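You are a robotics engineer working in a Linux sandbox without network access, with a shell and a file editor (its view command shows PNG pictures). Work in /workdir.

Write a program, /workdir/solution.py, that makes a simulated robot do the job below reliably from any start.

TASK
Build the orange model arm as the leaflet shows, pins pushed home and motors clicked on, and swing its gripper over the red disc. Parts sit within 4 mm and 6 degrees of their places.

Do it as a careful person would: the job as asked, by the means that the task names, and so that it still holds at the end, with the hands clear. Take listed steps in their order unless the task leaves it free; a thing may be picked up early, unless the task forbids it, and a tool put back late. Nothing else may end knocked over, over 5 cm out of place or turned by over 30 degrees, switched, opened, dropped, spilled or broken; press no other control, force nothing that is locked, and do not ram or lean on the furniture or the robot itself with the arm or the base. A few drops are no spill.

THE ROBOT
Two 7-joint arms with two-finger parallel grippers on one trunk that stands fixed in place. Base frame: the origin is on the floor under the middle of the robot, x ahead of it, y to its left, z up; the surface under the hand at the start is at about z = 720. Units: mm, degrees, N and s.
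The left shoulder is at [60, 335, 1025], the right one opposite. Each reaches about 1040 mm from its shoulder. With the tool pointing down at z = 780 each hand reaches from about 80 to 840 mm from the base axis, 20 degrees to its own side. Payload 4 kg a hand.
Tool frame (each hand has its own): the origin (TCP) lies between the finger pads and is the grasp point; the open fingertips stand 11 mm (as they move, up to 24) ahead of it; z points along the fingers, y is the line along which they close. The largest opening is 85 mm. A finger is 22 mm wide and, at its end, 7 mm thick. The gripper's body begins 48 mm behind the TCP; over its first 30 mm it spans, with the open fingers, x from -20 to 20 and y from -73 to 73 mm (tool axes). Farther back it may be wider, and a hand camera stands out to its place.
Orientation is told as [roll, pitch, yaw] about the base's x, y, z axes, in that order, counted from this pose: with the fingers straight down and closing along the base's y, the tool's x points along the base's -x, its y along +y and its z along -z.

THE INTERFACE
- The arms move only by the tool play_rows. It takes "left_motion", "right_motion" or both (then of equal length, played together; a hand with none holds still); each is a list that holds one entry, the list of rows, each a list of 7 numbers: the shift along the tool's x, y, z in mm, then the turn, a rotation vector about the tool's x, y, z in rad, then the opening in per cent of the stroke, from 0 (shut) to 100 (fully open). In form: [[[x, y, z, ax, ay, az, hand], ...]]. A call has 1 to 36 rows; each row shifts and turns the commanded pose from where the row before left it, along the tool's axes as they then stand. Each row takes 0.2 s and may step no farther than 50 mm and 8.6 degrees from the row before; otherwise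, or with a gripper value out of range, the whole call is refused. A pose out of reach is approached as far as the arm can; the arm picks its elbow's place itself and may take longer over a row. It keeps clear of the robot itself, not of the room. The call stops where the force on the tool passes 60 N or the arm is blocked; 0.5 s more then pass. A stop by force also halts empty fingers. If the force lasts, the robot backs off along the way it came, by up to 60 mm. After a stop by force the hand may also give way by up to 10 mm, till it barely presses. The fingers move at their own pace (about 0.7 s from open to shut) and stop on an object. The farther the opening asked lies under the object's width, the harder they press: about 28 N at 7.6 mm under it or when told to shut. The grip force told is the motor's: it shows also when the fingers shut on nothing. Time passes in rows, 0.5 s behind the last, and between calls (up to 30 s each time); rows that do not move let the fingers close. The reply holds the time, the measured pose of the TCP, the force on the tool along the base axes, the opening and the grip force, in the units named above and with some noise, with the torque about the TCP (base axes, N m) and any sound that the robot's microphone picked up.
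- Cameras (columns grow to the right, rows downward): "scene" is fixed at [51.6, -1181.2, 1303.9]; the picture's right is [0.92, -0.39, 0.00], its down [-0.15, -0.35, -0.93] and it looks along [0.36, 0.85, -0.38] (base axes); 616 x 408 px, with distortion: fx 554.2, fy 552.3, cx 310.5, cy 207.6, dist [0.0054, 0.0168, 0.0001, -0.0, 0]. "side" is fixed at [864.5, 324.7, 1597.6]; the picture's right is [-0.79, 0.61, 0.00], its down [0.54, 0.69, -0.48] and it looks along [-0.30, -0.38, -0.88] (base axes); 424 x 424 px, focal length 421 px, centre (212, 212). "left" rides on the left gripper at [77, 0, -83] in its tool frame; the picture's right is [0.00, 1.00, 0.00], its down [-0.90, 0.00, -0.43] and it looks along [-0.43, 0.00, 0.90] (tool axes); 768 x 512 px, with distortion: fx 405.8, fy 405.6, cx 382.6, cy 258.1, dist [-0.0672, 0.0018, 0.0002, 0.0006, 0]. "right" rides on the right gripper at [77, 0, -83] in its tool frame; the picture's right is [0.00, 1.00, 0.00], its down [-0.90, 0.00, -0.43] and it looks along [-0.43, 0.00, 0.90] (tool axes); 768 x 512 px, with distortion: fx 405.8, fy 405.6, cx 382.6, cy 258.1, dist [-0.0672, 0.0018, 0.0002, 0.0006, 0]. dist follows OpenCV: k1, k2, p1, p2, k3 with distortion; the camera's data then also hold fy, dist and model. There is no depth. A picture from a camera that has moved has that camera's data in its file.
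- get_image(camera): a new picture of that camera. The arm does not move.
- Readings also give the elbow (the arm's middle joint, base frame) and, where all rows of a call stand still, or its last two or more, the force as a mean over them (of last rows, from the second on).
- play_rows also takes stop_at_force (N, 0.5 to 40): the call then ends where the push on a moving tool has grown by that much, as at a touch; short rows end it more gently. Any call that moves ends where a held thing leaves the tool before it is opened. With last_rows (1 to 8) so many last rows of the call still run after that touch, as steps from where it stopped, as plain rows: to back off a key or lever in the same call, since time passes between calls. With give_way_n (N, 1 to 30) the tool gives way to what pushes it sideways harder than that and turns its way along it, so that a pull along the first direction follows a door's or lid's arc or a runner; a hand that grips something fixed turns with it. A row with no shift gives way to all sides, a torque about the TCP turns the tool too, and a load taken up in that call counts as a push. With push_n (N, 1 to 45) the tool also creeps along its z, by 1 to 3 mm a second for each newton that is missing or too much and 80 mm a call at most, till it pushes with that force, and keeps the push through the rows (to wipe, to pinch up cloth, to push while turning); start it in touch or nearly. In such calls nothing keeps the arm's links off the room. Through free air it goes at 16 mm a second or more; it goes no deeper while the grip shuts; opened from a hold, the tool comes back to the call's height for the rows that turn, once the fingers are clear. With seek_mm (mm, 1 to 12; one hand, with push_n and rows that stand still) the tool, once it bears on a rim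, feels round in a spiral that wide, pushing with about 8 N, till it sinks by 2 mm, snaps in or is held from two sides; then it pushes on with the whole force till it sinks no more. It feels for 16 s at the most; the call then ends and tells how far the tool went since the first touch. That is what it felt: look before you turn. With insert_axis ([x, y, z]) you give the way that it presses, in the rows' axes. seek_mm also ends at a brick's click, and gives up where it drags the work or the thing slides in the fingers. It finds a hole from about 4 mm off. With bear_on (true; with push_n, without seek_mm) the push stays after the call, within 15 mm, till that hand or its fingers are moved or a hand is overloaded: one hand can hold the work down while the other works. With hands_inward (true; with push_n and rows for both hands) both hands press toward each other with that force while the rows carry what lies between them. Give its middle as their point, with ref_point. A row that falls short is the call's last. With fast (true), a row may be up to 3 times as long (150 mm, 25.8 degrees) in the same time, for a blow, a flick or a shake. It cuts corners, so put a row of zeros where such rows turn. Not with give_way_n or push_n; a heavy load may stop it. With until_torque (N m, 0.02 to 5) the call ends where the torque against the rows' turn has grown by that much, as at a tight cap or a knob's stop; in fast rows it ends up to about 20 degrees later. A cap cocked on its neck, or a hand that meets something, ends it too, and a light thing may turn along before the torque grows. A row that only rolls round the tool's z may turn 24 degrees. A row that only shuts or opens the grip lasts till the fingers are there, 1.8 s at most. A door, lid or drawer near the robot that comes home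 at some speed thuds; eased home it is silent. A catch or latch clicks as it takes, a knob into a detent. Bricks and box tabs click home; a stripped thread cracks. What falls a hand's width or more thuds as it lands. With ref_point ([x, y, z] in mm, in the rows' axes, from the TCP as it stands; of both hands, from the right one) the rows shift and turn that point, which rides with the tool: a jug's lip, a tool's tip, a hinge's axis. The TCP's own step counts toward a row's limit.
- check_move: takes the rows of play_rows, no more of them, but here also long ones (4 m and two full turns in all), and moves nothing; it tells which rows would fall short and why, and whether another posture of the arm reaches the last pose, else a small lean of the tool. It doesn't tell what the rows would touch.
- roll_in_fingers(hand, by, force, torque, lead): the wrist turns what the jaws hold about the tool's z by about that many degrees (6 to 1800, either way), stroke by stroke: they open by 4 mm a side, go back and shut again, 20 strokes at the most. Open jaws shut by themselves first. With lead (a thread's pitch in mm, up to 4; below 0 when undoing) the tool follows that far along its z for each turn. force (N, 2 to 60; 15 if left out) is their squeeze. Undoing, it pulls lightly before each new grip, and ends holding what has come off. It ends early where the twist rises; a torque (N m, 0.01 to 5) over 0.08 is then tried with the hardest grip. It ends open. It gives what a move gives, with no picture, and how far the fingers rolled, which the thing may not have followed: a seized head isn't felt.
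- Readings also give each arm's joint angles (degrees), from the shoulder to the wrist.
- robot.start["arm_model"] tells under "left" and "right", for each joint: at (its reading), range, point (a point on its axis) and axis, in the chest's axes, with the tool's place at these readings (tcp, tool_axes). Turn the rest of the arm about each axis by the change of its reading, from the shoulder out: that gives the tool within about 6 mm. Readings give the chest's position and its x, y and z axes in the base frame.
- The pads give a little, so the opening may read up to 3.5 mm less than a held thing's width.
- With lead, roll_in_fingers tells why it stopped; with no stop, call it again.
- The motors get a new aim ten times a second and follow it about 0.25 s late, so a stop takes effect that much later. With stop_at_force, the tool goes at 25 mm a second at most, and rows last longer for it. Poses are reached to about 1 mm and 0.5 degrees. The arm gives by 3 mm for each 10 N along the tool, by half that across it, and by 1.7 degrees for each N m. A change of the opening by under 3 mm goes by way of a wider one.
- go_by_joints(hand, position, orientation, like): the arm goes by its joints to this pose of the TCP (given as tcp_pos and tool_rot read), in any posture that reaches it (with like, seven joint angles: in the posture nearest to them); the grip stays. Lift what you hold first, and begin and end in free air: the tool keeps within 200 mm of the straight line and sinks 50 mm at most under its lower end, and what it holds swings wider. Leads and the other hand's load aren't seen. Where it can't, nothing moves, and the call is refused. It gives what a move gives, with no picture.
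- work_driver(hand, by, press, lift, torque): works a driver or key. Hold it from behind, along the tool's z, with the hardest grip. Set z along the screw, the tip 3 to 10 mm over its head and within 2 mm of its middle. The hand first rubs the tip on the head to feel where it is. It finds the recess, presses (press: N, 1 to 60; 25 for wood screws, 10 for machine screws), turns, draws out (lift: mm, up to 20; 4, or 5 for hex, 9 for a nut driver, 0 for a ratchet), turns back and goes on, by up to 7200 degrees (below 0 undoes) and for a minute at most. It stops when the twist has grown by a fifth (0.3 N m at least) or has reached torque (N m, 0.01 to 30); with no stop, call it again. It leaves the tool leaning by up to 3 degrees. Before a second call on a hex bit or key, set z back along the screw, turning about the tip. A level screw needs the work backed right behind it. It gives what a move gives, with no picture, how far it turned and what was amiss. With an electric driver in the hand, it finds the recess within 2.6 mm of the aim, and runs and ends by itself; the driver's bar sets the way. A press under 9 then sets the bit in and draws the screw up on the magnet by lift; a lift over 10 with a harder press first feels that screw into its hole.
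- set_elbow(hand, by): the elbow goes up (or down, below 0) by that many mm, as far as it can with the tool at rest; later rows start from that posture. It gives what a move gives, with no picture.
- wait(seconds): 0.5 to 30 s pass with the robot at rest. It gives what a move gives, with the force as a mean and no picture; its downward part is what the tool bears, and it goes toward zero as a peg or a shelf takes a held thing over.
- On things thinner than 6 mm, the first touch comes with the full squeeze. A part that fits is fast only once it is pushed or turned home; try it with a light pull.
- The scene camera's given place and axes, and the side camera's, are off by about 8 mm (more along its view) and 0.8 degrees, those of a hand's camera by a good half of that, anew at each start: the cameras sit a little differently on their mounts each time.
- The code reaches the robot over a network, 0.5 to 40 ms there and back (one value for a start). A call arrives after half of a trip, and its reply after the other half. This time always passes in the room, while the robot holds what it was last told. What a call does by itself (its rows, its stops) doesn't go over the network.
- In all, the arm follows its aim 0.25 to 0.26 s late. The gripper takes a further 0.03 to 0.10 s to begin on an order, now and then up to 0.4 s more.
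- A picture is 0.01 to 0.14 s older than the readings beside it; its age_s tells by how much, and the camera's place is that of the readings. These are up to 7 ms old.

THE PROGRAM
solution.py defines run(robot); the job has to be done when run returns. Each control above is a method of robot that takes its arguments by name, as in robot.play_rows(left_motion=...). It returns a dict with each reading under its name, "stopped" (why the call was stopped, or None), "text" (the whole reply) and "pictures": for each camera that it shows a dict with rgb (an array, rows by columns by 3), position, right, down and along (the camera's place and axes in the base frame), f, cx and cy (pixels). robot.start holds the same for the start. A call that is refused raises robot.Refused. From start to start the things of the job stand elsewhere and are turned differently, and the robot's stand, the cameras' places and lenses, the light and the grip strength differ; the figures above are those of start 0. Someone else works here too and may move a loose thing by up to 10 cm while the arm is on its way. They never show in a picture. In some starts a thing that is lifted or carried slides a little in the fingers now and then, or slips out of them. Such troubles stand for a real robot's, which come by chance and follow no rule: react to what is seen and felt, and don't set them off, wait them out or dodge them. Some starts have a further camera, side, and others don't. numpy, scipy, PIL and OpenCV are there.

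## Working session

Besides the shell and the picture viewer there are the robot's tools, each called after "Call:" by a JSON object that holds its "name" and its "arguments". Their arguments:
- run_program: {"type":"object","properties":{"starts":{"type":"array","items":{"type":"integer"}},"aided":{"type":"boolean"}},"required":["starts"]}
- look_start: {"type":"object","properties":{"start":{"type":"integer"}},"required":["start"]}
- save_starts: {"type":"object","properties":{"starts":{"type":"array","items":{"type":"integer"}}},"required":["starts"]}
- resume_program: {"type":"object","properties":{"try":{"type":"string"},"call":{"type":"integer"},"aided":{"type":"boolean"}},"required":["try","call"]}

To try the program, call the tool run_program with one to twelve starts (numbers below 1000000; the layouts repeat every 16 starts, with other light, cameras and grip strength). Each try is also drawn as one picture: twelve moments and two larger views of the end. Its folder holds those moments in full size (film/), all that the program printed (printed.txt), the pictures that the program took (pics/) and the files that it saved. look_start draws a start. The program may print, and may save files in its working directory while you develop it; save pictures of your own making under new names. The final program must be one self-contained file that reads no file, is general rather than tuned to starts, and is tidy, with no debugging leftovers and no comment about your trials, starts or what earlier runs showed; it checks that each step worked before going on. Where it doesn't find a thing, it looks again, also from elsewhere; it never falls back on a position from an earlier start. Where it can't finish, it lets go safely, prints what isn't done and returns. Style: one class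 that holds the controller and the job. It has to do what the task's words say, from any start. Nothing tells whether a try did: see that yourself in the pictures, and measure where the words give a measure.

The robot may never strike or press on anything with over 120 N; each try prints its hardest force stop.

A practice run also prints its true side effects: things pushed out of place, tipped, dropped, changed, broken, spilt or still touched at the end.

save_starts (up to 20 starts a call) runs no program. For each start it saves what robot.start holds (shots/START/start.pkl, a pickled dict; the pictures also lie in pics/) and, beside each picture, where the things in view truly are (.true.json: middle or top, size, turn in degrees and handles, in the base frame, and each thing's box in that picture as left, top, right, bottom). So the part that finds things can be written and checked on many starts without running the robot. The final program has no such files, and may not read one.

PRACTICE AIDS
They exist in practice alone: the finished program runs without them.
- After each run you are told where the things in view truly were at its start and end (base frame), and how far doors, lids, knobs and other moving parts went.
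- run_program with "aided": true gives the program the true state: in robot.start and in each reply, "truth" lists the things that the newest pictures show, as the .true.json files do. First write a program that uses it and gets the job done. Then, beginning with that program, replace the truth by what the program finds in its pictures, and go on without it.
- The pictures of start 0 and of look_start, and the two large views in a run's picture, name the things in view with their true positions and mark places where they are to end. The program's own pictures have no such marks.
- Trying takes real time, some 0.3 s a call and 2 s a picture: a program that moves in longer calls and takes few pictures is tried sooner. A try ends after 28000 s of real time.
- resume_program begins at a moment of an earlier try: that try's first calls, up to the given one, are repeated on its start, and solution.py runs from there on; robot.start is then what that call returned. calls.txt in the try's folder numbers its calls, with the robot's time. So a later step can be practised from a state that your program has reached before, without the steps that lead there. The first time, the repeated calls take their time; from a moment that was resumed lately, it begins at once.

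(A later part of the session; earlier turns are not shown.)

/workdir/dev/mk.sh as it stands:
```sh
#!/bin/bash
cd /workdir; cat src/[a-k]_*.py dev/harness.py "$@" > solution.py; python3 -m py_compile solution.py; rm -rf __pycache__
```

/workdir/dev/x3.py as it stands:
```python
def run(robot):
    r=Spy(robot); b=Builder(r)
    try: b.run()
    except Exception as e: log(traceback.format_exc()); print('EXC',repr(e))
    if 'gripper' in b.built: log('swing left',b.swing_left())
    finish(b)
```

```bash
cd /workdir && cat src/k_job.py src/z_run.py src/i_planning.py; cat dev/harness.py
```

```text
    # ------------------------------------------------------------ the steps

    def open_steps(self):
        return [step for step in STEPS if step.name not in self.built or step.name in self.unfastened]

    def assemble(self, step):
        """One move toward having this step of the leaflet done."""
        for hand in [hand for hand, load in self.held.items() if load.name != step.name]:
            return self.lay_down(hand)
        if step.name in self.unfastened:
            return self.squeeze(step) if step.proud else self.press(step)
        P = self.berth(step)
        path = self.way_in(step, P)
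        if not self.held:
            for name in self.missing:
                return self.find(name)
            if self.jolted and self.built:
                return self.inspect(SEATED)
            for name in self.loose_near(self.kit[step.name].form, [shift(*each) @ P for each in path], 4, step.name):
                return self.move_aside(name)
        ready = self.bring(step.name, P, path)
        if ready:
            self.insert(step, *ready)

    def build(self):
        """Works through the steps that are still open, in the leaflet's order."""
        tries = dict.fromkeys(STEP, 0)
        while self.open_steps():
            step = self.open_steps()[0]
            tries[step.name] += 1
            if tries[step.name] > 18:
                raise Stuck(f"the {step.name} would not go on")
            self.assemble(step)
            if step not in self.open_steps():
                self.shunned = []

    def swing_over(self):
        for _ in range(5):
            if abs(self.swing_left()) < 0.6:
                return
            for hand in list(self.held):
                self.lay_down(hand)
            self.swing()

    def in_doubt(self, step, spread):
        """Measures a built part anew. True if it is unseen, off its seat, or fits better a little way out of it."""
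        score, T = self.follow(step.name, spread), self.places[step.name]
        raised = self.refine(step.name, self.recent, T @ shift(*(-5 * step.way)), (3, 3, 3, 4, 4, 4), NEAR)
        return (score < SEEN or not self.sits(step, 3)
                or raised.score > score + 0.05 and self.off_seat(step, raised.pose)[0] > 3)

    def inspect(self, spread):
        """Looks at the model from three sides, and reopens the steps that have come undone."""
        views, self.jolted = [], False
        for _ in range(3):
            views += self.look_at(self.middle("plate") + (30 + 6 * len(self.built)) * Z, 300, views, slants=(45, 60))
        doubts = [step for step in STEPS if step.name in self.built and self.in_doubt(step, spread)]
        for step in doubts[::-1]:
            if all(STEP[name].parent != step.name for name in self.built):
                self.built.remove(step.name)
                self.check_seat(step)
                if step.name in self.built and self.sits(step, 2):
                    self.unfastened.discard(step.name)

    def let_go_safely(self, hand):
        """Lays the load on a free patch, or else sets it down where it is."""
        with contextlib.suppress(Stuck):
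            self.lay_down(hand)
        if hand in self.held:
            self.move(hand, shift(z=self.table - self.tool(hand)[2, 3]) @ self.aim[hand], 5, stop_at_force=4)
            self.let_go(hand, min(OPEN, self.width(hand) + 12))

    def work(self):
        self.survey(*self.tour())
        for _ in range(4):
            self.build()
            self.swing_over()
            self.inspect(SWUNG)
            if not self.open_steps() and abs(self.swing_left()) < 1.2:
                return
        raise Stuck("the model does not pass its last check")

    def run(self):
        try:
            self.work()
            print("The arm is built, and its gripper hangs over the disc.")
        except (Stuck, self.robot.Refused) as reason:
            print(f"Stopped: {reason}.")
            print("Not done:", *(f"the {step.name};" for step in self.open_steps()), "the swing over the disc.")
        with contextlib.suppress(self.robot.Refused):
            for hand in list(self.held):
                self.let_go_safely(hand)
            for hand in SIDE:
                self.park(hand)


def run(robot):
    Builder(robot).run()

    # ------------------------------------------------------------ planning

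    def seat(self, step):
        """Where a part belongs. The arm is built swung aside, so that it stands clear of the disc."""
        if step.name == "turret" and step.name not in self.built:
            return pose(self.places[step.parent][:3, 3], self.places["plate"][:3, :3]) @ step.seat @ turn(Z, ASIDE)
        return self.places[step.parent] @ step.seat

    def berth(self, step):
        """Where the hand leaves a part: in its seat, or standing proud of it where the fingers need the room."""
        return self.seat(step) @ shift(*(-step.proud * step.way))

    def stance(self, grip, T, cost, clouds, own, path):
        """Checks a tool pose at a part: room for the shut hand along the path, and for the open one to come or go."""
        shut, room = hand_shape(round(grip.width)), 8.0
        if self.height(shut, T) < 2:
            return None
        for offset in path:
            room = least_gap(shut, shift(*offset) @ T, clouds, room)
            if room < 1.5:
                return None
        options = []
        for spare, extra in zip(grip.spares, (0, 0.2, 0.5)):
            opening, free = min(OPEN, grip.width + spare), room
            for back, cramped in ((0, None), (10, None), (22, None), (35, 3.5), (50, 2.5), (HOVER, 0)):
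                free = least_gap(hand_shape(round(opening)), backed(T, back), clouds + [own], free)
                if free < 1.5:
                    break
                if cramped is not None:
                    options.append(SimpleNamespace(grip=grip, pose=T, opening=opening, hover=back,
                                                   cost=cost + extra + cramped + 3 * ramp(free, 8, 1.5)))
            if free == room:
                break
        return min(options, key=lambda option: option.cost, default=None)

    def stances(self, hand, name, P, grips, path=STILL, but=()):
        """For a part at pose P: a floor for the cost of each grip, and a function that gives a grip's best stance."""
        thing = self.kit[name]
        clouds, own = self.obstacles(name, *but), placed(thing, P)
        poses = P @ thing.twins @ np.array([grip.pose for grip in grips])[:, None]
        costs = self.strain(hand, poses)

        def judge(g, k):
            stance = self.stance(grips[g], poses[g, k], costs[g, k], clouds, own, path)
            if stance:
                stance.twin, ends = thing.twins[k], [backed(stance.pose, stance.hover), shift(*path[-1]) @ stance.pose]
                shunned = any(each == hand and max(apart(end, bad)) < 25 for each, bad in self.shunned for end in ends)
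                return None if shunned or np.isinf(self.strain(hand, ends).max()) else stance

        return costs.min(1), functools.lru_cache(None)(lambda g: cheapest(costs[g], functools.partial(judge, g)))

    def way_in(self, step, P):
        """The shifts by which a part stands off its seat on its way in."""
        return [-back * (P[:3, :3] @ step.way) for back in (0, 8, 18, step.depth + 5, step.depth + 30)]

    @staticmethod
    def shortlist(grips, stances, count):
        """The best few stances, each costed with its grip."""
        floors, best = stances
        floors, found = floors + [grip.cost for grip in grips], []
        for g in np.argsort(floors):
            if np.isinf(floors[g]) or len(found) == count:
                break
            found += [SimpleNamespace(**{**vars(stance), "cost": stance.cost + grips[g].cost})
                      for stance in [best(g)] if stance]
        return found

    def meeting(self, name, giver, given, taken):
        """Where in the air two hands can both hold a part by these tool poses in its axes."""
        apart_axis = aligned(unit(given[:3, 2] - taken[:3, 2]), -SIDE[giver] * Y)
        centred = shift(*-(given[:3, 3] + taken[:3, 3]) / 2)
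        poses = np.array([pose(spot) @ turn(Z, yaw) @ turn(Y, pitch) @ apart_axis @ centred
                          for spot in grid((480, 600), (-80, 80), self.table + np.array((150, 300)))
                          for yaw in (-25, 0, 25) for pitch in range(0, 360, 15)])
        costs = (self.strain(giver, poses @ given) + self.strain(OTHER[giver], poses @ taken)
                 + (poses[:, 2, 3] - self.table) / 300)
        clouds, form = self.obstacles(name), hand_shape(50)

        def judge(k):
            P = poses[k]
            ends = {giver: P @ given, OTHER[giver]: P @ taken}
            bodies = [(self.kit[name].form, P)] + [(form, backed(T, back))
                                                   for T in ends.values() for back in (0, HOVER)]
            if (all(min(self.height(body, T), least_gap(body, T, clouds, 31)) > 30 for body, T in bodies)
                    and all(self.strain(hand, backed(T, HOVER)) < np.inf for hand, T in ends.items())):
                return SimpleNamespace(pose=P, cost=costs[k])

        return cheapest(costs, judge)

    def plan_passing(self, name, giver, picks, puts, bound):
        """The best hand-over that leads from one of the picks to one of the other hand's puts."""
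        thing = self.kit[name]
        triples = [(pick, put, twin @ put.grip.pose) for pick in picks for put in puts
                   for twin in thing.twins[::2 if thing.is_round else 1]]
        spreads = np.array([angle(pick.grip.pose[:3, 2], taken[:3, 2]) for pick, _, taken in triples])
        costs = np.array([pick.cost + put.cost for pick, put, _ in triples]) + np.where(
            spreads > 55, 3 + (spreads / 90) ** 2, np.inf)

        def judge(k):
            pick, put, taken = triples[k]
            given, opening, room = pick.grip.pose, min(OPEN, put.grip.width + 16), 8.0
            coming = pick.grip.width, opening, ((0, 0), (0, 15), (0, 40))
            going = min(OPEN, pick.grip.width + 12), put.grip.width, ((0, 0), (15, 0), (40, 0))
            for giving, taking, backs in (coming, going):
                for giver_back, taker_back in backs:
                    T = inverse(backed(given, giver_back)) @ backed(taken, taker_back)
                    room = gap(hand_shape(round(taking)), T, hand_body(2 * round(giving / 2)).cloud, room)
                    if room < 3:
                        return None
            meeting = self.meeting(name, giver, given, taken)
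            return meeting and SimpleNamespace(
                hand=giver, pick=pick, taken=hold(taken, put.grip.width), opening=opening,
                meeting=meeting.pose, cost=costs[k] + 2 * ramp(room, 8, 3) + max(meeting.cost - 6, 0) / 4)

        return cheapest(costs, judge, bound, 15)

    def plan(self, name, P, path, grips):
        """How to take a lying part so that it can be brought to pose P: by one hand, or by way of the other."""
        squared, best = [hold(grip.square, grip.width, grip.cost) for grip in grips], None
        picks = {hand: self.stances(hand, name, self.places[name], grips) for hand in SIDE}
        puts = {hand: self.stances(hand, name, P, squared, path) for hand in SIDE}
        for hand in SIDE:
            def judge(g):
                pick = picks[hand][1](g)
                put = pick and puts[hand][1](g)
                return put and SimpleNamespace(hand=hand, pick=pick, cost=grips[g].cost + pick.cost + put.cost)

            floors = picks[hand][0] + puts[hand][0] + [grip.cost for grip in grips]
            best = cheapest(floors, judge, best.cost if best else np.inf) or best
        for hand in SIDE if grips is self.kit[name].grips and (best is None or best.cost > 8) else ():
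            best = self.plan_passing(name, hand, self.shortlist(grips, picks[hand], 25),
                                     self.shortlist(grips, puts[OTHER[hand]], 25),
                                     best.cost - 2 if best else np.inf) or best
        return best

    def free_spots(self, name):
        """Poses on the bench, the best first, where a part would lie well clear of the edges and of everything else."""
        thing, plate = self.kit[name], self.places["plate"]
        others = cKDTree(np.vstack([cloud.points[::3, :2] for cloud in self.obstacles(name)]))
        spots = apply(plate, grid(np.arange(-280, 441, 30), np.arange(-190, 171, 30), [0]))
        spots = spots[(spots[:, 0] > 400) & (spots[:, 0] < 750)]
        beside_model = np.linalg.norm(spots - plate[:3, 3], axis=1)
        poses, costs = [], []
        for order, rest in enumerate(thing.rests):
            for yaw in range(0, 1 if thing.is_round and abs(rest[2, 2]) > 0.99 else 360, 45):
                T = turn(Z, yaw) @ shift(*-apply(rest, thing.form.middle)[:2]) @ rest
                points = spots[:, None] + apply(T, thing.cloud[::len(thing.cloud) // 60])
                flat = apply(inverse(plate), points)[..., :2]
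                room = np.minimum(others.query(points[..., :2])[0],
                                  np.minimum(flat - BENCH[0], BENCH[1] - flat).min(-1) - 25).min(1)
                cost = abs(beside_model - 220) / 8 - np.minimum(room, 65) + 15 * min(order, 2)
                for k in [k for k in np.argsort(cost) if room[k] > 15][:5]:
                    poses.append(pose(spots[k]) @ T)
                    costs.append(cost[k])
        return [poses[k] for k in np.argsort(costs)]

    def loose_near(self, form, poses, within, *but):
        """The loose parts, the nearest first, that lie so near to a shape at any of the poses."""
        gaps = {name: min(gap(form, P, placed(self.kit[name], T).points, within) for P in poses)
                for name, T in self.places.items() if name not in (*FIXTURES, *self.built, *but)}
        return sorted((name for name in gaps if gaps[name] < within), key=gaps.get)


# ================= dev harness
import pickle,time,os,traceback,copy,builtins,warnings; warnings.filterwarnings('ignore',message='Gimbal')
np.set_printoptions(suppress=True,linewidth=200,precision=1)
_log=open('log.txt','w',buffering=1)
def log(*a): builtins.print(*a,file=_log)
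def print(*a): builtins.print(*a); log('>>',*a)
STATE=('arms','aim','opening','mounts','table','unknown_height','places','held','missing','built','clicks','unfastened','shunned','misses','jolted')
class Spy:
    def __init__(s,r): s.r=r; s.start=r.start; s.Refused=r.Refused; s.n=0; s.t=0; s.t0=time.time(); s.wall=0; s.depth=0
    def __getattr__(s,name):
        f=getattr(s.r,name)
        def call(**kw):
            t=time.time(); pad='  '*s.depth
            try: L=f(**kw)
            except s.Refused as e: log(pad,'REFUSED',name,str(e)[:200]); s.n+=1; raise
            s.wall+=time.time()-t; s.n+=1; s.t=L.get('time',s.t)
            if name=='check_move':
                if any('fall short' in k and v for k,v in L.items()): log(pad,'check:',L['text'][:300].replace('\n',' | '))
            elif name!='get_image':
                h=kw.get('hand') or ('left' if 'left_motion' in kw else 'right')
                extra=[l[:260] for l in L['text'].split('\n') if not any(l.startswith(k) for k in('time','left_','right_','chest')) and 'joints allow' not in l]
                opt={k:(np.round(v,2).tolist()) for k,v in kw.items() if 'motion' not in k and k!='hand'}
                log(pad,f"#{s.n} {s.t:.0f}s/{time.time()-t:.1f} {h[0]} {len(kw.get(h+'_motion',[[]])[0])}",opt or '',L[h+'_tcp_pos'],L[h+'_tool_rot'],'F',L.get(h+'_mean force',L[h+'_force']),'w',L[h+'_grip_width'],L[h+'_gripper_force'],*extra,'J',np.round(L[h+'_joint angles']).astype(int))
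            return L
        return call
def state_of(b): return {k:getattr(b,k) for k in STATE}
def dump_view(b,hand,P,name):
    P=dict(P); P['last']={k:v for k,v in b.reading.items() if k!='pictures'}; P['cam']=hand
    P['state']=state_of(b)
    P['rgb']=cv2.imencode('.png',P['rgb'])[1]
    pickle.dump(P,open(name+'.pkl','wb'))
_view_of=Builder.view_of
def view_of(b,hand,P):
    v=_view_of(b,hand,P); v.name=f'v{b.robot.n:03d}{hand[0]}'
    if isinstance(b.robot,Spy): dump_view(b,hand,P,v.name); log('  '*b.robot.depth,'pic',v.name)
    return v
Builder.view_of=view_of
def brief(x):
    if isinstance(x,np.ndarray) and x.shape==(4,4): return f'<{x[:3,3]} {Rotation.from_matrix(x[:3,:3]).as_euler("xyz",degrees=True)}>'
    if isinstance(x,SimpleNamespace):
        if hasattr(x,'image'): return getattr(x,'name','view')
        if hasattr(x,'parent'): return x.name
        return '{'+' '.join(f'{k}={brief(v)}' for k,v in vars(x).items() if not callable(v))+'}'
    if isinstance(x,(list,tuple)): return '['+' '.join(brief(v) for v in x[:6])+']'
    if isinstance(x,(float,np.floating)): return f'{x:.2f}'
    return str(x)[:80]
def watch(*names,enter=True):
    for n in names:
        def mk(n,f):
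            def g(b,*a,**k):
                r=b.robot; t=time.time(); w=r.wall
                if enter:
                    log('  '*r.depth+f'{n}(',*[brief(x) for x in a],f') @{r.n}')
                    if n in('assemble','swing','inspect'): pickle.dump((state_of(b),r.n),open(f's{r.n:03d}.pkl','wb'))
                r.depth+=1
                try: out=f(b,*a,**k)
                finally: r.depth-=1
                if enter: log('  '*r.depth+f'={n}',brief(out),f'cpu {time.time()-t-r.wall+w:.1f}')
                else: log('  '*r.depth+f'{n}(',*[brief(x) for x in a[:2]],') =',brief(out),f'cpu {time.time()-t-r.wall+w:.1f}')
                return out
            return g
        if hasattr(Builder,n): setattr(Builder,n,mk(n,getattr(Builder,n)))
def resume(robot,f):
    b=Builder.__new__(Builder); st,n=pickle.load(open(f,'rb')); vars(b).update(st)
    b.robot=Spy(robot); b.robot.n=n; b.reading=robot.start; b.kit=make_kit(); b.recent=[]; return b
watch('find_fixture','tour','survey','find','assemble','take','pass_over','lay_down','move_aside','rake','right_way_up','clear_seat','inspect','insert','follow_load','follow','lose','look_at','check_seat','approach','squeeze','press','swing','line_up','push_in','lean'); watch('recognise','plan','plan_passing',enter=False)
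_refine=Builder.refine
def refine(b,name,views,T,*a,**k):
    r=_refine(b,name,views,T,*a,**k)
    import sys
    if sys._getframe(1).f_code.co_name not in('settle_on','polish','<listcomp>','recognise','survey'):
        d=to_step(inverse(T)@r.pose); log('  '*b.robot.depth,'refine',name,f'{r.score:.2f} {r.share:.2f}',brief(r.pose),'d',d[:3],d[3:]*57.3)
    return r
Builder.refine=refine

def seats(b):
    for n in b.built: log('   seat',n,np.array(b.off_seat(STEP[n],b.places[n])),brief(b.places[n]))
def finish(b):
    r=b.robot
    pickle.dump((state_of(b),r.n),open(f's{r.n:03d}.pkl','wb')); seats(b)
    print('built',len(b.built),'real',round(time.time()-r.t0),'robot',round(r.wall))
```

```bash
cd /workdir && bash dev/mk.sh dev/x3.py && wc -l solution.py
```

```text
2364 solution.py
```

Call:
{"name": "run_program", "arguments": {"starts": [108,109,110,111,112,113,114,115,116,117,118,119]}}

```text
start 108: the program ran to its end; ended at 833 s after 531 calls; force stops 0; side effects: none; picture: runs/031_start108/film.png
truly, at the start (base frame, mm): disc post middle [761.0, -360.0, 754.0], turned 30.0 degrees; disc cradle middle [555.0, -343.0, 730.0], turned 65.0 degrees; model disc middle [675.0, -424.0, 729.0], turned -32.0 degrees; arm pedestal middle [501.0, -36.0, 743.0], turned -64.0 degrees; arm turret middle [464.0, 247.0, 748.0], turned -163.0 degrees; lower arm middle [800.0, 34.0, 734.0], turned -11.0 degrees; joint pin middle [716.0, 215.0, 740.0], turned -90.0 degrees; forearm middle [750.0, -158.0, 742.0], turned -125.0 degrees; joint pin middle [715.0, 145.0, 739.0], turned -90.0 degrees; model gripper middle [583.0, 310.0, 760.0], turned 156.0 degrees; cable conduit middle [454.0, 95.0, 743.0], turned -130.0 degrees; model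 motor middle [429.0, -81.0, 735.0], turned -12.0 degrees; model motor middle [508.0, -167.0, 735.0], turned 93.0 degrees; green plug middle [600.0, -518.0, 728.0], turned -90.0 degrees; green lead middle [493.0, -555.0, 723.0]
truly, at the end (base frame, mm): disc post middle [626.0, -135.0, 764.0], turned -93.0 degrees; disc cradle middle [626.0, -135.0, 800.0], turned -42.0 degrees; model disc middle [626.0, -135.0, 813.0], turned 124.0 degrees; arm pedestal middle [626.0, 10.0, 753.0], turned -124.0 degrees; arm turret middle [626.0, 18.0, 782.0], turned -90.0 degrees; lower arm middle [626.0, 13.0, 847.0], turned 91.0 degrees; joint pin middle [618.0, 5.0, 797.0], turned -89.0 degrees; forearm middle [627.0, -38.0, 907.0], turned -90.0 degrees; joint pin middle [617.0, 19.0, 897.0], turned -89.0 degrees; model gripper middle [627.0, -136.0, 889.0], turned -90.0 degrees; cable conduit middle [627.0, -59.0, 934.0], turned -90.0 degrees; model motor middle [626.0, 42.0, 793.0], turned 159.0 degrees; model motor middle [626.0, 19.0, 936.0], turned -149.0 degrees; green lead middle [493.0, -555.0, 723.0]; green plug middle [600.0, -518.0, 728.0], turned -90.0 degrees; green plug middle [600.0, -592.0, 728.0], turned -90.0 degrees
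The arm is built, and its gripper hangs over the disc.
built 13 real 1402 robot 1069

start 109: the program ran to its end; ended at 1112 s after 752 calls; force stops 0; side effects: none; picture: runs/031_start109/film.png
truly, at the start (base frame, mm): disc post middle [436.0, 29.0, 754.0], turned -60.0 degrees; disc cradle middle [518.0, -332.0, 730.0], turned 136.0 degrees; model disc middle [418.0, -378.0, 729.0], turned 123.0 degrees; arm pedestal middle [458.0, 261.0, 743.0], turned -126.0 degrees; arm turret middle [848.0, 237.0, 748.0], turned 139.0 degrees; lower arm middle [600.0, 188.0, 738.0], turned 110.0 degrees; joint pin middle [716.0, 215.0, 740.0], turned -90.0 degrees; forearm middle [721.0, -257.0, 742.0], turned -92.0 degrees; joint pin middle [715.0, 145.0, 739.0], turned -90.0 degrees; model gripper middle [476.0, -49.0, 760.0], turned -97.0 degrees; cable conduit middle [607.0, 84.0, 743.0], turned -175.0 degrees; model motor middle [741.0, -82.0, 735.0], turned -142.0 degrees; model motor middle [551.0, -227.0, 735.0], turned -29.0 degrees; planet gear middle [606.0, 660.0, 736.0], turned -90.0 degrees; planet gear middle [696.0, 660.0, 736.0], turned -68.0 degrees
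truly, at the end (base frame, mm): disc post middle [626.0, -135.0, 764.0], turned -44.0 degrees; disc cradle middle [625.0, -135.0, 800.0], turned 100.0 degrees; model disc middle [625.0, -135.0, 813.0], turned 50.0 degrees; arm pedestal middle [626.0, 10.0, 753.0], turned 144.0 degrees; arm turret middle [626.0, 18.0, 782.0], turned -90.0 degrees; lower arm middle [626.0, 12.0, 847.0], turned -90.0 degrees; joint pin middle [617.0, 5.0, 797.0], turned -90.0 degrees; forearm middle [626.0, -38.0, 907.0], turned -90.0 degrees; joint pin middle [617.0, 19.0, 897.0], turned -90.0 degrees; model gripper middle [626.0, -136.0, 889.0], turned -90.0 degrees; cable conduit middle [626.0, -59.0, 934.0], turned 90.0 degrees; model motor middle [626.0, 42.0, 793.0], turned -128.0 degrees; model motor middle [626.0, 19.0, 936.0], turned -104.0 degrees; green lead middle [493.0, -555.0, 723.0]; green plug middle [600.0, -518.0, 728.0], turned -90.0 degrees; green plug middle [600.0, -592.0, 728.0], turned -90.0 degrees
The arm is built, and its gripper hangs over the disc.
built 13 real 1749 robot 1411

start 110: the program ran to its end; ended at 851 s after 508 calls; force stops 0; side effects: none; picture: runs/031_start110/film.png
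truly, at the start (base frame, mm): disc post middle [619.0, -202.0, 754.0], turned 72.0 degrees; disc cradle middle [625.0, -386.0, 730.0], turned -179.0 degrees; model disc middle [549.0, -302.0, 729.0], turned -117.0 degrees; arm pedestal middle [443.0, 85.0, 743.0], turned 163.0 degrees; arm turret middle [470.0, 279.0, 748.0], turned 85.0 degrees; lower arm middle [838.0, 311.0, 734.0], turned -98.0 degrees; joint pin middle [715.0, 265.0, 740.0], turned -90.0 degrees; forearm middle [778.0, -249.0, 742.0], turned 63.0 degrees; joint pin middle [715.0, 195.0, 739.0], turned -90.0 degrees; model gripper middle [742.0, -5.0, 760.0], turned -7.0 degrees; cable conduit middle [486.0, -41.0, 743.0], turned -179.0 degrees; model motor middle [518.0, 185.0, 735.0], turned -22.0 degrees; model motor middle [451.0, -280.0, 735.0], turned 109.0 degrees; green plug middle [600.0, -468.0, 728.0], turned -90.0 degrees; green lead middle [493.0, -505.0, 723.0]; green plug middle [600.0, -542.0, 728.0], turned -90.0 degrees
truly, at the end (base frame, mm): disc post middle [626.0, -85.0, 764.0], turned 12.0 degrees; disc cradle middle [626.0, -85.0, 800.0], turned -158.0 degrees; model disc middle [626.0, -85.0, 813.0], turned -172.0 degrees; arm pedestal middle [626.0, 60.0, 753.0], turned -151.0 degrees; arm turret middle [627.0, 68.0, 782.0], turned -90.0 degrees; lower arm middle [626.0, 63.0, 847.0], turned 90.0 degrees; joint pin middle [618.0, 55.0, 797.0], turned -88.0 degrees; forearm middle [626.0, 13.0, 907.0], turned -91.0 degrees; joint pin middle [618.0, 70.0, 897.0], turned -90.0 degrees; model gripper middle [625.0, -85.0, 889.0], turned 89.0 degrees; cable conduit middle [626.0, -9.0, 934.0], turned -91.0 degrees; model motor middle [627.0, 92.0, 793.0], turned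 -114.0 degrees; model motor middle [627.0, 70.0, 936.0], turned -115.0 degrees; green lead middle [493.0, -505.0, 723.0]; yellow lead middle [493.0, -640.0, 723.0]; green plug middle [600.0, -542.0, 728.0], turned -90.0 degrees
The arm is built, and its gripper hangs over the disc.
built 13 real 1335 robot 1048

start 111: the program ran to its end; ended at 875 s after 550 calls; force stops 0; side effects: none; picture: runs/031_start111/film.png
truly, at the start (base frame, mm): disc post middle [502.0, -312.0, 754.0], turned 161.0 degrees; disc cradle middle [633.0, -427.0, 730.0], turned 105.0 degrees; model disc middle [502.0, -383.0, 729.0], turned -110.0 degrees; arm pedestal middle [811.0, 191.0, 743.0], turned -167.0 degrees; arm turret middle [474.0, 138.0, 748.0], turned -73.0 degrees; lower arm middle [572.0, 11.0, 745.0], turned 127.0 degrees; joint pin middle [666.0, 165.0, 740.0], turned -90.0 degrees; forearm middle [705.0, -263.0, 742.0], turned -74.0 degrees; joint pin middle [665.0, 95.0, 739.0], turned -90.0 degrees; model gripper middle [461.0, -61.0, 760.0], turned -89.0 degrees; cable conduit middle [420.0, -275.0, 743.0], turned 46.0 degrees; model motor middle [688.0, -23.0, 735.0], turned -2.0 degrees; model motor middle [442.0, 246.0, 735.0], turned 56.0 degrees
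truly, at the end (base frame, mm): disc post middle [576.0, -184.0, 764.0], turned 87.0 degrees; disc cradle middle [576.0, -184.0, 800.0], turned -134.0 degrees; model disc middle [576.0, -185.0, 813.0], turned -123.0 degrees; arm pedestal middle [576.0, -40.0, 753.0], turned 92.0 degrees; arm turret middle [577.0, -32.0, 782.0], turned -90.0 degrees; lower arm middle [576.0, -37.0, 847.0], turned -90.0 degrees; joint pin middle [567.0, -44.0, 796.0], turned -90.0 degrees; forearm middle [576.0, -87.0, 907.0], turned -90.0 degrees; joint pin middle [568.0, -30.0, 897.0], turned -91.0 degrees; model gripper middle [576.0, -185.0, 889.0], turned 90.0 degrees; cable conduit middle [576.0, -109.0, 934.0], turned -90.0 degrees; model motor middle [577.0, -8.0, 793.0], turned -96.0 degrees; model motor middle [577.0, -30.0, 936.0], turned 89.0 degrees; green lead middle [443.0, -605.0, 723.0]; green plug middle [550.0, -568.0, 728.0], turned -90.0 degrees; planet gear middle [556.0, 610.0, 736.0], turned -90.0 degrees
The arm is built, and its gripper hangs over the disc.
built 13 real 1546 robot 1180

start 112: the program ran to its end; ended at 915 s after 562 calls; force stops 0; side effects: none; picture: runs/031_start112/film.png
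truly, at the start (base frame, mm): disc post middle [402.0, -77.0, 754.0], turned -27.0 degrees; disc cradle middle [429.0, -250.0, 730.0], turned 20.0 degrees; model disc middle [586.0, -274.0, 729.0], turned -32.0 degrees; arm pedestal middle [382.0, 0.0, 743.0], turned -17.0 degrees; arm turret middle [437.0, 197.0, 748.0], turned -50.0 degrees; lower arm middle [829.0, 142.0, 734.0], turned 159.0 degrees; joint pin middle [666.0, 215.0, 740.0], turned -90.0 degrees; forearm middle [690.0, -289.0, 742.0], turned -104.0 degrees; joint pin middle [665.0, 145.0, 739.0], turned -90.0 degrees; model gripper middle [711.0, -93.0, 760.0], turned 111.0 degrees; cable conduit middle [476.0, -407.0, 743.0], turned -37.0 degrees; model motor middle [451.0, 17.0, 735.0], turned 142.0 degrees; model motor middle [507.0, -258.0, 735.0], turned -147.0 degrees; green plug middle [550.0, -518.0, 728.0], turned -90.0 degrees; green lead middle [443.0, -555.0, 723.0]; green plug middle [550.0, -592.0, 728.0], turned -90.0 degrees
truly, at the end (base frame, mm): disc post middle [576.0, -135.0, 764.0], turned -176.0 degrees; disc cradle middle [576.0, -136.0, 800.0], turned 156.0 degrees; model disc middle [576.0, -136.0, 813.0], turned 125.0 degrees; arm pedestal middle [576.0, 10.0, 753.0], turned 33.0 degrees; arm turret middle [577.0, 18.0, 782.0], turned -90.0 degrees; lower arm middle [576.0, 13.0, 847.0], turned -89.0 degrees; joint pin middle [568.0, 5.0, 797.0], turned -91.0 degrees; forearm middle [576.0, -38.0, 907.0], turned -90.0 degrees; joint pin middle [567.0, 19.0, 897.0], turned -89.0 degrees; model gripper middle [576.0, -136.0, 889.0], turned 90.0 degrees; cable conduit middle [576.0, -59.0, 934.0], turned -90.0 degrees; model motor middle [577.0, 42.0, 793.0],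 turned 17.0 degrees; model motor middle [576.0, 19.0, 936.0], turned -1.0 degrees; green lead middle [443.0, -555.0, 723.0]; green plug middle [550.0, -518.0, 728.0], turned -90.0 degrees; green plug middle [550.0, -592.0, 728.0], turned -90.0 degrees
The arm is built, and its gripper hangs over the disc.
built 13 real 1497 robot 1138

start 113: the program ran to its end; ended at 811 s after 513 calls; force stops 0; side effects: none; picture: runs/031_start113/film.png
truly, at the start (base frame, mm): disc post middle [700.0, -406.0, 754.0], turned 8.0 degrees; disc cradle middle [620.0, -450.0, 730.0], turned 62.0 degrees; model disc middle [740.0, -310.0, 729.0], turned -52.0 degrees; arm pedestal middle [488.0, -2.0, 743.0], turned 36.0 degrees; arm turret middle [799.0, -30.0, 748.0], turned 16.0 degrees; lower arm middle [862.0, 136.0, 734.0], turned 21.0 degrees; joint pin middle [766.0, 165.0, 740.0], turned -90.0 degrees; forearm middle [828.0, -333.0, 742.0], turned -93.0 degrees; joint pin middle [765.0, 95.0, 739.0], turned -90.0 degrees; model gripper middle [742.0, 221.0, 760.0], turned -154.0 degrees; cable conduit middle [527.0, -182.0, 743.0], turned -161.0 degrees; model motor middle [529.0, 129.0, 735.0], turned -153.0 degrees; model motor middle [606.0, 109.0, 735.0], turned -100.0 degrees
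truly, at the end (base frame, mm): disc post middle [676.0, -185.0, 764.0], turned 25.0 degrees; disc cradle middle [676.0, -185.0, 800.0], turned -14.0 degrees; model disc middle [676.0, -184.0, 813.0], turned 8.0 degrees; arm pedestal middle [676.0, -40.0, 753.0], turned -141.0 degrees; arm turret middle [677.0, -32.0, 782.0], turned -90.0 degrees; lower arm middle [676.0, -38.0, 847.0], turned -90.0 degrees; joint pin middle [668.0, -45.0, 797.0], turned -91.0 degrees; forearm middle [676.0, -88.0, 907.0], turned -90.0 degrees; joint pin middle [668.0, -31.0, 897.0], turned -90.0 degrees; model gripper middle [676.0, -186.0, 889.0], turned -90.0 degrees; cable conduit middle [676.0, -110.0, 934.0], turned -90.0 degrees; model motor middle [677.0, -8.0, 793.0], turned -157.0 degrees; model motor middle [677.0, -31.0, 936.0], turned -84.0 degrees; green lead middle [543.0, -605.0, 723.0]; green plug middle [650.0, -568.0, 728.0], turned -90.0 degrees; planet gear middle [656.0, 610.0, 736.0], turned -90.0 degrees
The arm is built, and its gripper hangs over the disc.
built 13 real 1340 robot 1032

start 114: the program ran to its end; ended at 1086 s after 697 calls; force stops 0; side effects: none; picture: runs/031_start114/film.png
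truly, at the start (base frame, mm): disc post middle [469.0, -101.0, 754.0], turned 162.0 degrees; disc cradle middle [389.0, -407.0, 730.0], turned 103.0 degrees; model disc middle [501.0, -508.0, 729.0], turned -94.0 degrees; arm pedestal middle [469.0, 30.0, 743.0], turned 79.0 degrees; arm turret middle [469.0, 150.0, 748.0], turned -31.0 degrees; lower arm middle [624.0, 188.0, 734.0], turned 70.0 degrees; joint pin middle [666.0, 115.0, 740.0], turned -90.0 degrees; forearm middle [692.0, -451.0, 742.0], turned 6.0 degrees; joint pin middle [665.0, 45.0, 739.0], turned -90.0 degrees; model gripper middle [383.0, 122.0, 760.0], turned -4.0 degrees; cable conduit middle [409.0, -149.0, 743.0], turned 179.0 degrees; model motor middle [424.0, -40.0, 735.0], turned 94.0 degrees; model motor middle [603.0, 128.0, 735.0], turned 15.0 degrees; planet gear middle [556.0, 560.0, 736.0], turned -90.0 degrees; planet gear middle [646.0, 560.0, 736.0], turned -68.0 degrees; crank middle [746.0, 510.0, 745.0], turned 0.0 degrees
truly, at the end (base frame, mm): disc post middle [576.0, -235.0, 764.0], turned -45.0 degrees; disc cradle middle [576.0, -236.0, 800.0], turned 160.0 degrees; model disc middle [576.0, -236.0, 813.0], turned 102.0 degrees; arm pedestal middle [576.0, -90.0, 753.0], turned 145.0 degrees; arm turret middle [576.0, -82.0, 782.0], turned -91.0 degrees; lower arm middle [576.0, -87.0, 847.0], turned -89.0 degrees; joint pin middle [567.0, -93.0, 796.0], turned -72.0 degrees; forearm middle [576.0, -137.0, 907.0], turned -90.0 degrees; joint pin middle [567.0, -81.0, 897.0], turned -89.0 degrees; model gripper middle [576.0, -236.0, 889.0], turned 90.0 degrees; cable conduit middle [576.0, -159.0, 934.0], turned 90.0 degrees; model motor middle [577.0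, -58.0, 793.0], turned 155.0 degrees; model motor middle [576.0, -80.0, 936.0], turned -44.0 degrees; planet gear middle [556.0, 560.0, 736.0], turned -90.0 degrees; sun gear middle [556.0, 650.0, 753.0], turned -90.0 degrees; green lead middle [443.0, -655.0, 723.0]
The post slipped out of the fingers.
The turret slipped out of the fingers.
The arm is built, and its gripper hangs over the disc.
built 13 real 1717 robot 1282

start 115: the program ran to its end; ended at 971 s after 601 calls; force stops 0; side effects: none; picture: runs/031_start115/film.png
truly, at the start (base frame, mm): disc post middle [584.0, -266.0, 754.0], turned -67.0 degrees; disc cradle middle [567.0, -177.0, 730.0], turned -33.0 degrees; model disc middle [471.0, -104.0, 729.0], turned -122.0 degrees; arm pedestal middle [392.0, 157.0, 743.0], turned 0.0 degrees; arm turret middle [414.0, 352.0, 748.0], turned -6.0 degrees; lower arm middle [470.0, 75.0, 734.0], turned -177.0 degrees; joint pin middle [665.0, 315.0, 740.0], turned -90.0 degrees; forearm middle [683.0, 60.0, 742.0], turned 98.0 degrees; joint pin middle [665.0, 245.0, 739.0], turned -90.0 degrees; model gripper middle [500.0, 165.0, 760.0], turned -60.0 degrees; cable conduit middle [595.0, -338.0, 743.0], turned -35.0 degrees; model motor middle [481.0, 241.0, 735.0], turned 46.0 degrees; model motor middle [478.0, -180.0, 735.0], turned -168.0 degrees; green plug middle [550.0, -418.0, 728.0], turned -90.0 degrees; green lead middle [443.0, -455.0, 723.0]; green plug middle [550.0, -492.0, 728.0], turned -90.0 degrees
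truly, at the end (base frame, mm): disc post middle [576.0, -35.0, 764.0], turned -165.0 degrees; disc cradle middle [576.0, -35.0, 800.0], turned -12.0 degrees; model disc middle [576.0, -35.0, 813.0], turned 72.0 degrees; arm pedestal middle [576.0, 110.0, 753.0], turned -12.0 degrees; arm turret middle [577.0, 119.0, 782.0], turned -90.0 degrees; lower arm middle [576.0, 113.0, 847.0], turned -90.0 degrees; joint pin middle [568.0, 106.0, 797.0], turned -88.0 degrees; forearm middle [576.0, 63.0, 907.0], turned -90.0 degrees; joint pin middle [568.0, 119.0, 897.0], turned -89.0 degrees; model gripper middle [576.0, -35.0, 889.0], turned 90.0 degrees; cable conduit middle [576.0, 41.0, 934.0], turned 90.0 degrees; model motor middle [577.0, 142.0, 793.0], turned -93.0 degrees; model motor middle [577.0, 120.0, 936.0], turned -10.0 degrees; green lead middle [443.0, -455.0, 723.0]; yellow lead middle [443.0, -590.0, 723.0]; green plug middle [550.0, -492.0, 728.0], turned -90.0 degrees
The lower arm slipped out of the fingers.
The arm is built, and its gripper hangs over the disc.
built 13 real 1558 robot 1168

start 116: the program ran to its end; ended at 874 s after 560 calls; force stops 0; side effects: none; picture: runs/031_start116/film.png
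truly, at the start (base frame, mm): disc post middle [707.0, -39.0, 754.0], turned -15.0 degrees; disc cradle middle [463.0, -346.0, 730.0], turned -86.0 degrees; model disc middle [425.0, -214.0, 729.0], turned 166.0 degrees; arm pedestal middle [389.0, 211.0, 743.0], turned -95.0 degrees; arm turret middle [488.0, 151.0, 748.0], turned -12.0 degrees; lower arm middle [490.0, -34.0, 734.0], turned 3.0 degrees; joint pin middle [666.0, 215.0, 740.0], turned -90.0 degrees; forearm middle [692.0, -195.0, 742.0], turned -117.0 degrees; joint pin middle [665.0, 145.0, 739.0], turned -90.0 degrees; model gripper middle [712.0, 52.0, 760.0], turned -11.0 degrees; cable conduit middle [403.0, -62.0, 743.0], turned 49.0 degrees; model motor middle [427.0, 27.0, 735.0], turned 79.0 degrees; model motor middle [556.0, -231.0, 735.0], turned -30.0 degrees
truly, at the end (base frame, mm): disc post middle [576.0, -135.0, 764.0], turned -95.0 degrees; disc cradle middle [576.0, -135.0, 800.0], turned 134.0 degrees; model disc middle [576.0, -134.0, 813.0], turned 90.0 degrees; arm pedestal middle [576.0, 10.0, 753.0], turned 130.0 degrees; arm turret middle [577.0, 19.0, 782.0], turned -90.0 degrees; lower arm middle [577.0, 13.0, 847.0], turned 89.0 degrees; joint pin middle [568.0, 6.0, 797.0], turned -90.0 degrees; forearm middle [576.0, -37.0, 907.0], turned -91.0 degrees; joint pin middle [568.0, 19.0, 897.0], turned -90.0 degrees; model gripper middle [576.0, -136.0, 889.0], turned -91.0 degrees; cable conduit middle [576.0, -59.0, 934.0], turned 89.0 degrees; model motor middle [577.0, 42.0, 793.0], turned 77.0 degrees; model motor middle [577.0, 20.0, 936.0], turned -164.0 degrees; green lead middle [443.0, -555.0, 723.0]; green plug middle [550.0, -518.0, 728.0], turned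 -90.0 degrees; green plug middle [550.0, -592.0, 728.0], turned -90.0 degrees
The arm is built, and its gripper hangs over the disc.
built 13 real 1508 robot 1145

start 117: the program ran to its end; ended at 1027 s after 657 calls; force stops 0; side effects: none; picture: runs/031_start117/film.png
truly, at the start (base frame, mm): disc post middle [513.0, -90.0, 754.0], turned 50.0 degrees; disc cradle middle [756.0, -153.0, 730.0], turned 8.0 degrees; model disc middle [488.0, -312.0, 729.0], turned 111.0 degrees; arm pedestal middle [516.0, 114.0, 743.0], turned 54.0 degrees; arm turret middle [495.0, -8.0, 748.0], turned 11.0 degrees; lower arm middle [774.0, -9.0, 734.0], turned -142.0 degrees; joint pin middle [716.0, 215.0, 740.0], turned -90.0 degrees; forearm middle [679.0, -335.0, 742.0], turned 76.0 degrees; joint pin middle [715.0, 145.0, 739.0], turned -90.0 degrees; model gripper middle [492.0, 190.0, 760.0], turned -21.0 degrees; cable conduit middle [597.0, -280.0, 743.0], turned 79.0 degrees; model motor middle [510.0, 299.0, 735.0], turned 20.0 degrees; model motor middle [490.0, -244.0, 735.0], turned 163.0 degrees
truly, at the end (base frame, mm): disc post middle [626.0, -134.0, 764.0], turned -172.0 degrees; disc cradle middle [626.0, -134.0, 800.0], turned -60.0 degrees; model disc middle [626.0, -134.0, 813.0], turned 8.0 degrees; arm pedestal middle [626.0, 10.0, 753.0], turned 76.0 degrees; arm turret middle [626.0, 18.0, 782.0], turned -90.0 degrees; lower arm middle [626.0, 13.0, 847.0], turned 91.0 degrees; joint pin middle [618.0, 6.0, 797.0], turned -90.0 degrees; forearm middle [626.0, -37.0, 907.0], turned -90.0 degrees; joint pin middle [617.0, 19.0, 897.0], turned -91.0 degrees; model gripper middle [627.0, -135.0, 889.0],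 turned -90.0 degrees; cable conduit middle [626.0, -59.0, 934.0], turned 90.0 degrees; model motor middle [626.0, 42.0, 793.0], turned 105.0 degrees; model motor middle [626.0, 20.0, 936.0], turned 17.0 degrees; green lead middle [493.0, -555.0, 723.0]; green plug middle [600.0, -518.0, 728.0], turned -90.0 degrees; green plug middle [600.0, -592.0, 728.0], turned -90.0 degrees
The forearm slipped out of the fingers.
The arm is built, and its gripper hangs over the disc.
built 13 real 1645 robot 1281

start 118: the program ran to its end; ended at 1146 s after 708 calls; force stops 0; side effects: none; picture: runs/031_start118/film.png
truly, at the start (base frame, mm): disc post middle [428.0, -20.0, 754.0], turned -83.0 degrees; disc cradle middle [452.0, -190.0, 730.0], turned -41.0 degrees; model disc middle [531.0, -346.0, 729.0], turned -24.0 degrees; arm pedestal middle [756.0, 61.0, 743.0], turned -60.0 degrees; arm turret middle [497.0, 230.0, 748.0], turned 98.0 degrees; lower arm middle [497.0, 48.0, 734.0], turned -109.0 degrees; joint pin middle [715.0, 265.0, 740.0], turned -90.0 degrees; forearm middle [749.0, -187.0, 742.0], turned -79.0 degrees; joint pin middle [715.0, 195.0, 739.0], turned -90.0 degrees; model gripper middle [558.0, 333.0, 760.0], turned 33.0 degrees; cable conduit middle [650.0, -356.0, 743.0], turned 62.0 degrees; model motor middle [454.0, 17.0, 735.0], turned -2.0 degrees; model motor middle [454.0, -87.0, 735.0], turned -78.0 degrees
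truly, at the end (base frame, mm): disc post middle [626.0, -85.0, 764.0], turned -54.0 degrees; disc cradle middle [626.0, -85.0, 800.0], turned -160.0 degrees; model disc middle [627.0, -85.0, 813.0], turned -101.0 degrees; arm pedestal middle [626.0, 60.0, 753.0], turned -140.0 degrees; arm turret middle [627.0, 68.0, 782.0], turned -90.0 degrees; lower arm middle [626.0, 63.0, 847.0], turned 90.0 degrees; joint pin middle [618.0, 56.0, 796.0], turned -92.0 degrees; forearm middle [627.0, 13.0, 907.0], turned -90.0 degrees; joint pin middle [618.0, 70.0, 897.0], turned -88.0 degrees; model gripper middle [627.0, -86.0, 889.0], turned 90.0 degrees; cable conduit middle [626.0, -9.0, 934.0], turned 90.0 degrees; model motor middle [627.0, 92.0, 793.0], turned 11.0 degrees; model motor middle [627.0, 70.0, 936.0], turned -87.0 degrees; green lead middle [493.0, -505.0, 723.0]; yellow lead middle [493.0, -640.0, 723.0]; green plug middle [600.0, -542.0, 728.0], turned -90.0 degrees
The pedestal slipped out of the fingers.
The blue motor slipped out of the fingers.
The gripper slipped out of the fingers.
The arm is built, and its gripper hangs over the disc.
built 13 real 1692 robot 1294

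start 119: the program ran to its end; ended at 817 s after 535 calls; force stops 0; side effects: none; picture: runs/031_start119/film.png
truly, at the start (base frame, mm): disc post middle [636.0, -260.0, 754.0], turned -152.0 degrees; disc cradle middle [603.0, -377.0, 730.0], turned 47.0 degrees; model disc middle [501.0, -333.0, 729.0], turned 95.0 degrees; arm pedestal middle [416.0, 77.0, 743.0], turned 103.0 degrees; arm turret middle [456.0, 291.0, 748.0], turned -177.0 degrees; lower arm middle [765.0, 213.0, 734.0], turned 44.0 degrees; joint pin middle [666.0, 215.0, 740.0], turned -90.0 degrees; forearm middle [724.0, -231.0, 742.0], turned -104.0 degrees; joint pin middle [665.0, 145.0, 739.0], turned -90.0 degrees; model gripper middle [552.0, 306.0, 760.0], turned 151.0 degrees; cable conduit middle [414.0, -81.0, 743.0], turned 1.0 degrees; model motor middle [729.0, 31.0, 735.0], turned -92.0 degrees; model motor middle [685.0, 38.0, 735.0], turned 1.0 degrees; planet gear middle [556.0, 660.0, 736.0], turned -90.0 degrees; crank middle [746.0, 610.0, 745.0], turned 0.0 degrees; planet gear middle [646.0, 660.0, 736.0], turned -68.0 degrees
truly, at the end (base frame, mm): disc post middle [576.0, -135.0, 764.0], turned -109.0 degrees; disc cradle middle [576.0, -136.0, 800.0], turned -149.0 degrees; model disc middle [577.0, -136.0, 813.0], turned 114.0 degrees; arm pedestal middle [576.0, 10.0, 753.0], turned -59.0 degrees; arm turret middle [577.0, 18.0, 782.0], turned -90.0 degrees; lower arm middle [577.0, 13.0, 847.0], turned -89.0 degrees; joint pin middle [568.0, 6.0, 797.0], turned -88.0 degrees; forearm middle [577.0, -38.0, 907.0], turned -90.0 degrees; joint pin middle [568.0, 19.0, 897.0], turned -89.0 degrees; model gripper middle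 [578.0, -136.0, 889.0], turned 90.0 degrees; cable conduit middle [577.0, -59.0, 934.0], turned -90.0 degrees; model motor middle [577.0, 42.0, 793.0], turned -135.0 degrees; model motor middle [577.0, 19.0, 936.0], turned -167.0 degrees; green lead middle [443.0, -555.0, 723.0]; green plug middle [550.0, -518.0, 728.0], turned -90.0 degrees; green plug middle [550.0, -592.0, 728.0], turned -90.0 degrees
The pedestal slipped out of the fingers.
The arm is built, and its gripper hangs over the disc.
built 13 real 1324 robot 1008
```

```bash
cd /workdir && ls runs | tail -14 && tail -18 runs/031_start114/log.txt | cut -c1-200; ls runs/031_start114 | grep -v pkl; df -h /workdir | tail -1
```

```text
030_start100
030_start105
031_start108
031_start109
031_start110
031_start111
031_start112
031_start113
031_start114
031_start115
031_start116
031_start117
031_start118
031_start119
=inspect None cpu 9.1
>> The arm is built, and its gripper hangs over the disc.
 #696 1086s/2.5 r 20  [440.4, -521.8, 1109.0] [0.0, 0.0, -69.9] F [0.4, -0.3, -0.2] w 85.2 0.0 J [-57  21 -46  76  15  90 123]
swing left 0.1318882973744735
   seat pedestal [0.4 0.1 0.8] <[576.  -89.9 730.6] [  0.    0.8 -89.7]>
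   seat post [0.1 0.7 0.4] <[ 575.9 -235.7  730.3] [  0.4  -0.1 -90.5]>
   seat turret [-0.4  0.5  0.8] <[576.5 -90.2 754. ] [  0.7   0.3 -90.3]>
   seat cradle [0.2 0.6 0.5] <[ 576.  -236.   790.5] [  0.5   0.4 -91. ]>
   seat black motor [0.  1.2 0.4] <[576.7 -58.4 778.2] [  0.7  -0.1 -90. ]>
   seat disc [0.7 0.5 0.5] <[ 576.2 -236.5  804.2] [  0.2   0.8 -90.5]>
   seat lower arm [0.1 0.7 1.1] <[576.  -87.5 847.7] [  0.2   0.6 -89.4]>
   seat shoulder pin [0.5 1.4 0.6] <[559.5 -93.2 795.8] [-88.9   0.3 -89.8]>
   seat forearm [-0.4  0.3  1.1] <[576.  -80.7 884.9] [  0.2  -0.2 -90.1]>
   seat blue motor [0.5 0.6 1.1] <[576.  -80.  921.4] [ -0.2   0.8 -89.8]>
   seat elbow pin [0.5 1.2 1.2] <[559.6 -81.2 897.1] [-89.3  -0.3 -89.1]>
   seat conduit [0.1 0.8 0.5] <[ 575.5 -158.9  910.9] [ -0.3  -0.3 -90.3]>
   seat gripper [0.6 0.7 0.5] <[ 575.8 -235.7  849.1] [ -0.1   0.  -89.7]>
>> built 13 real 1717 robot 1282
calls.txt
film
film.png
log.txt
pics
printed.txt
solution.py
/dev/vda        252G   14G   68G  17% /
```

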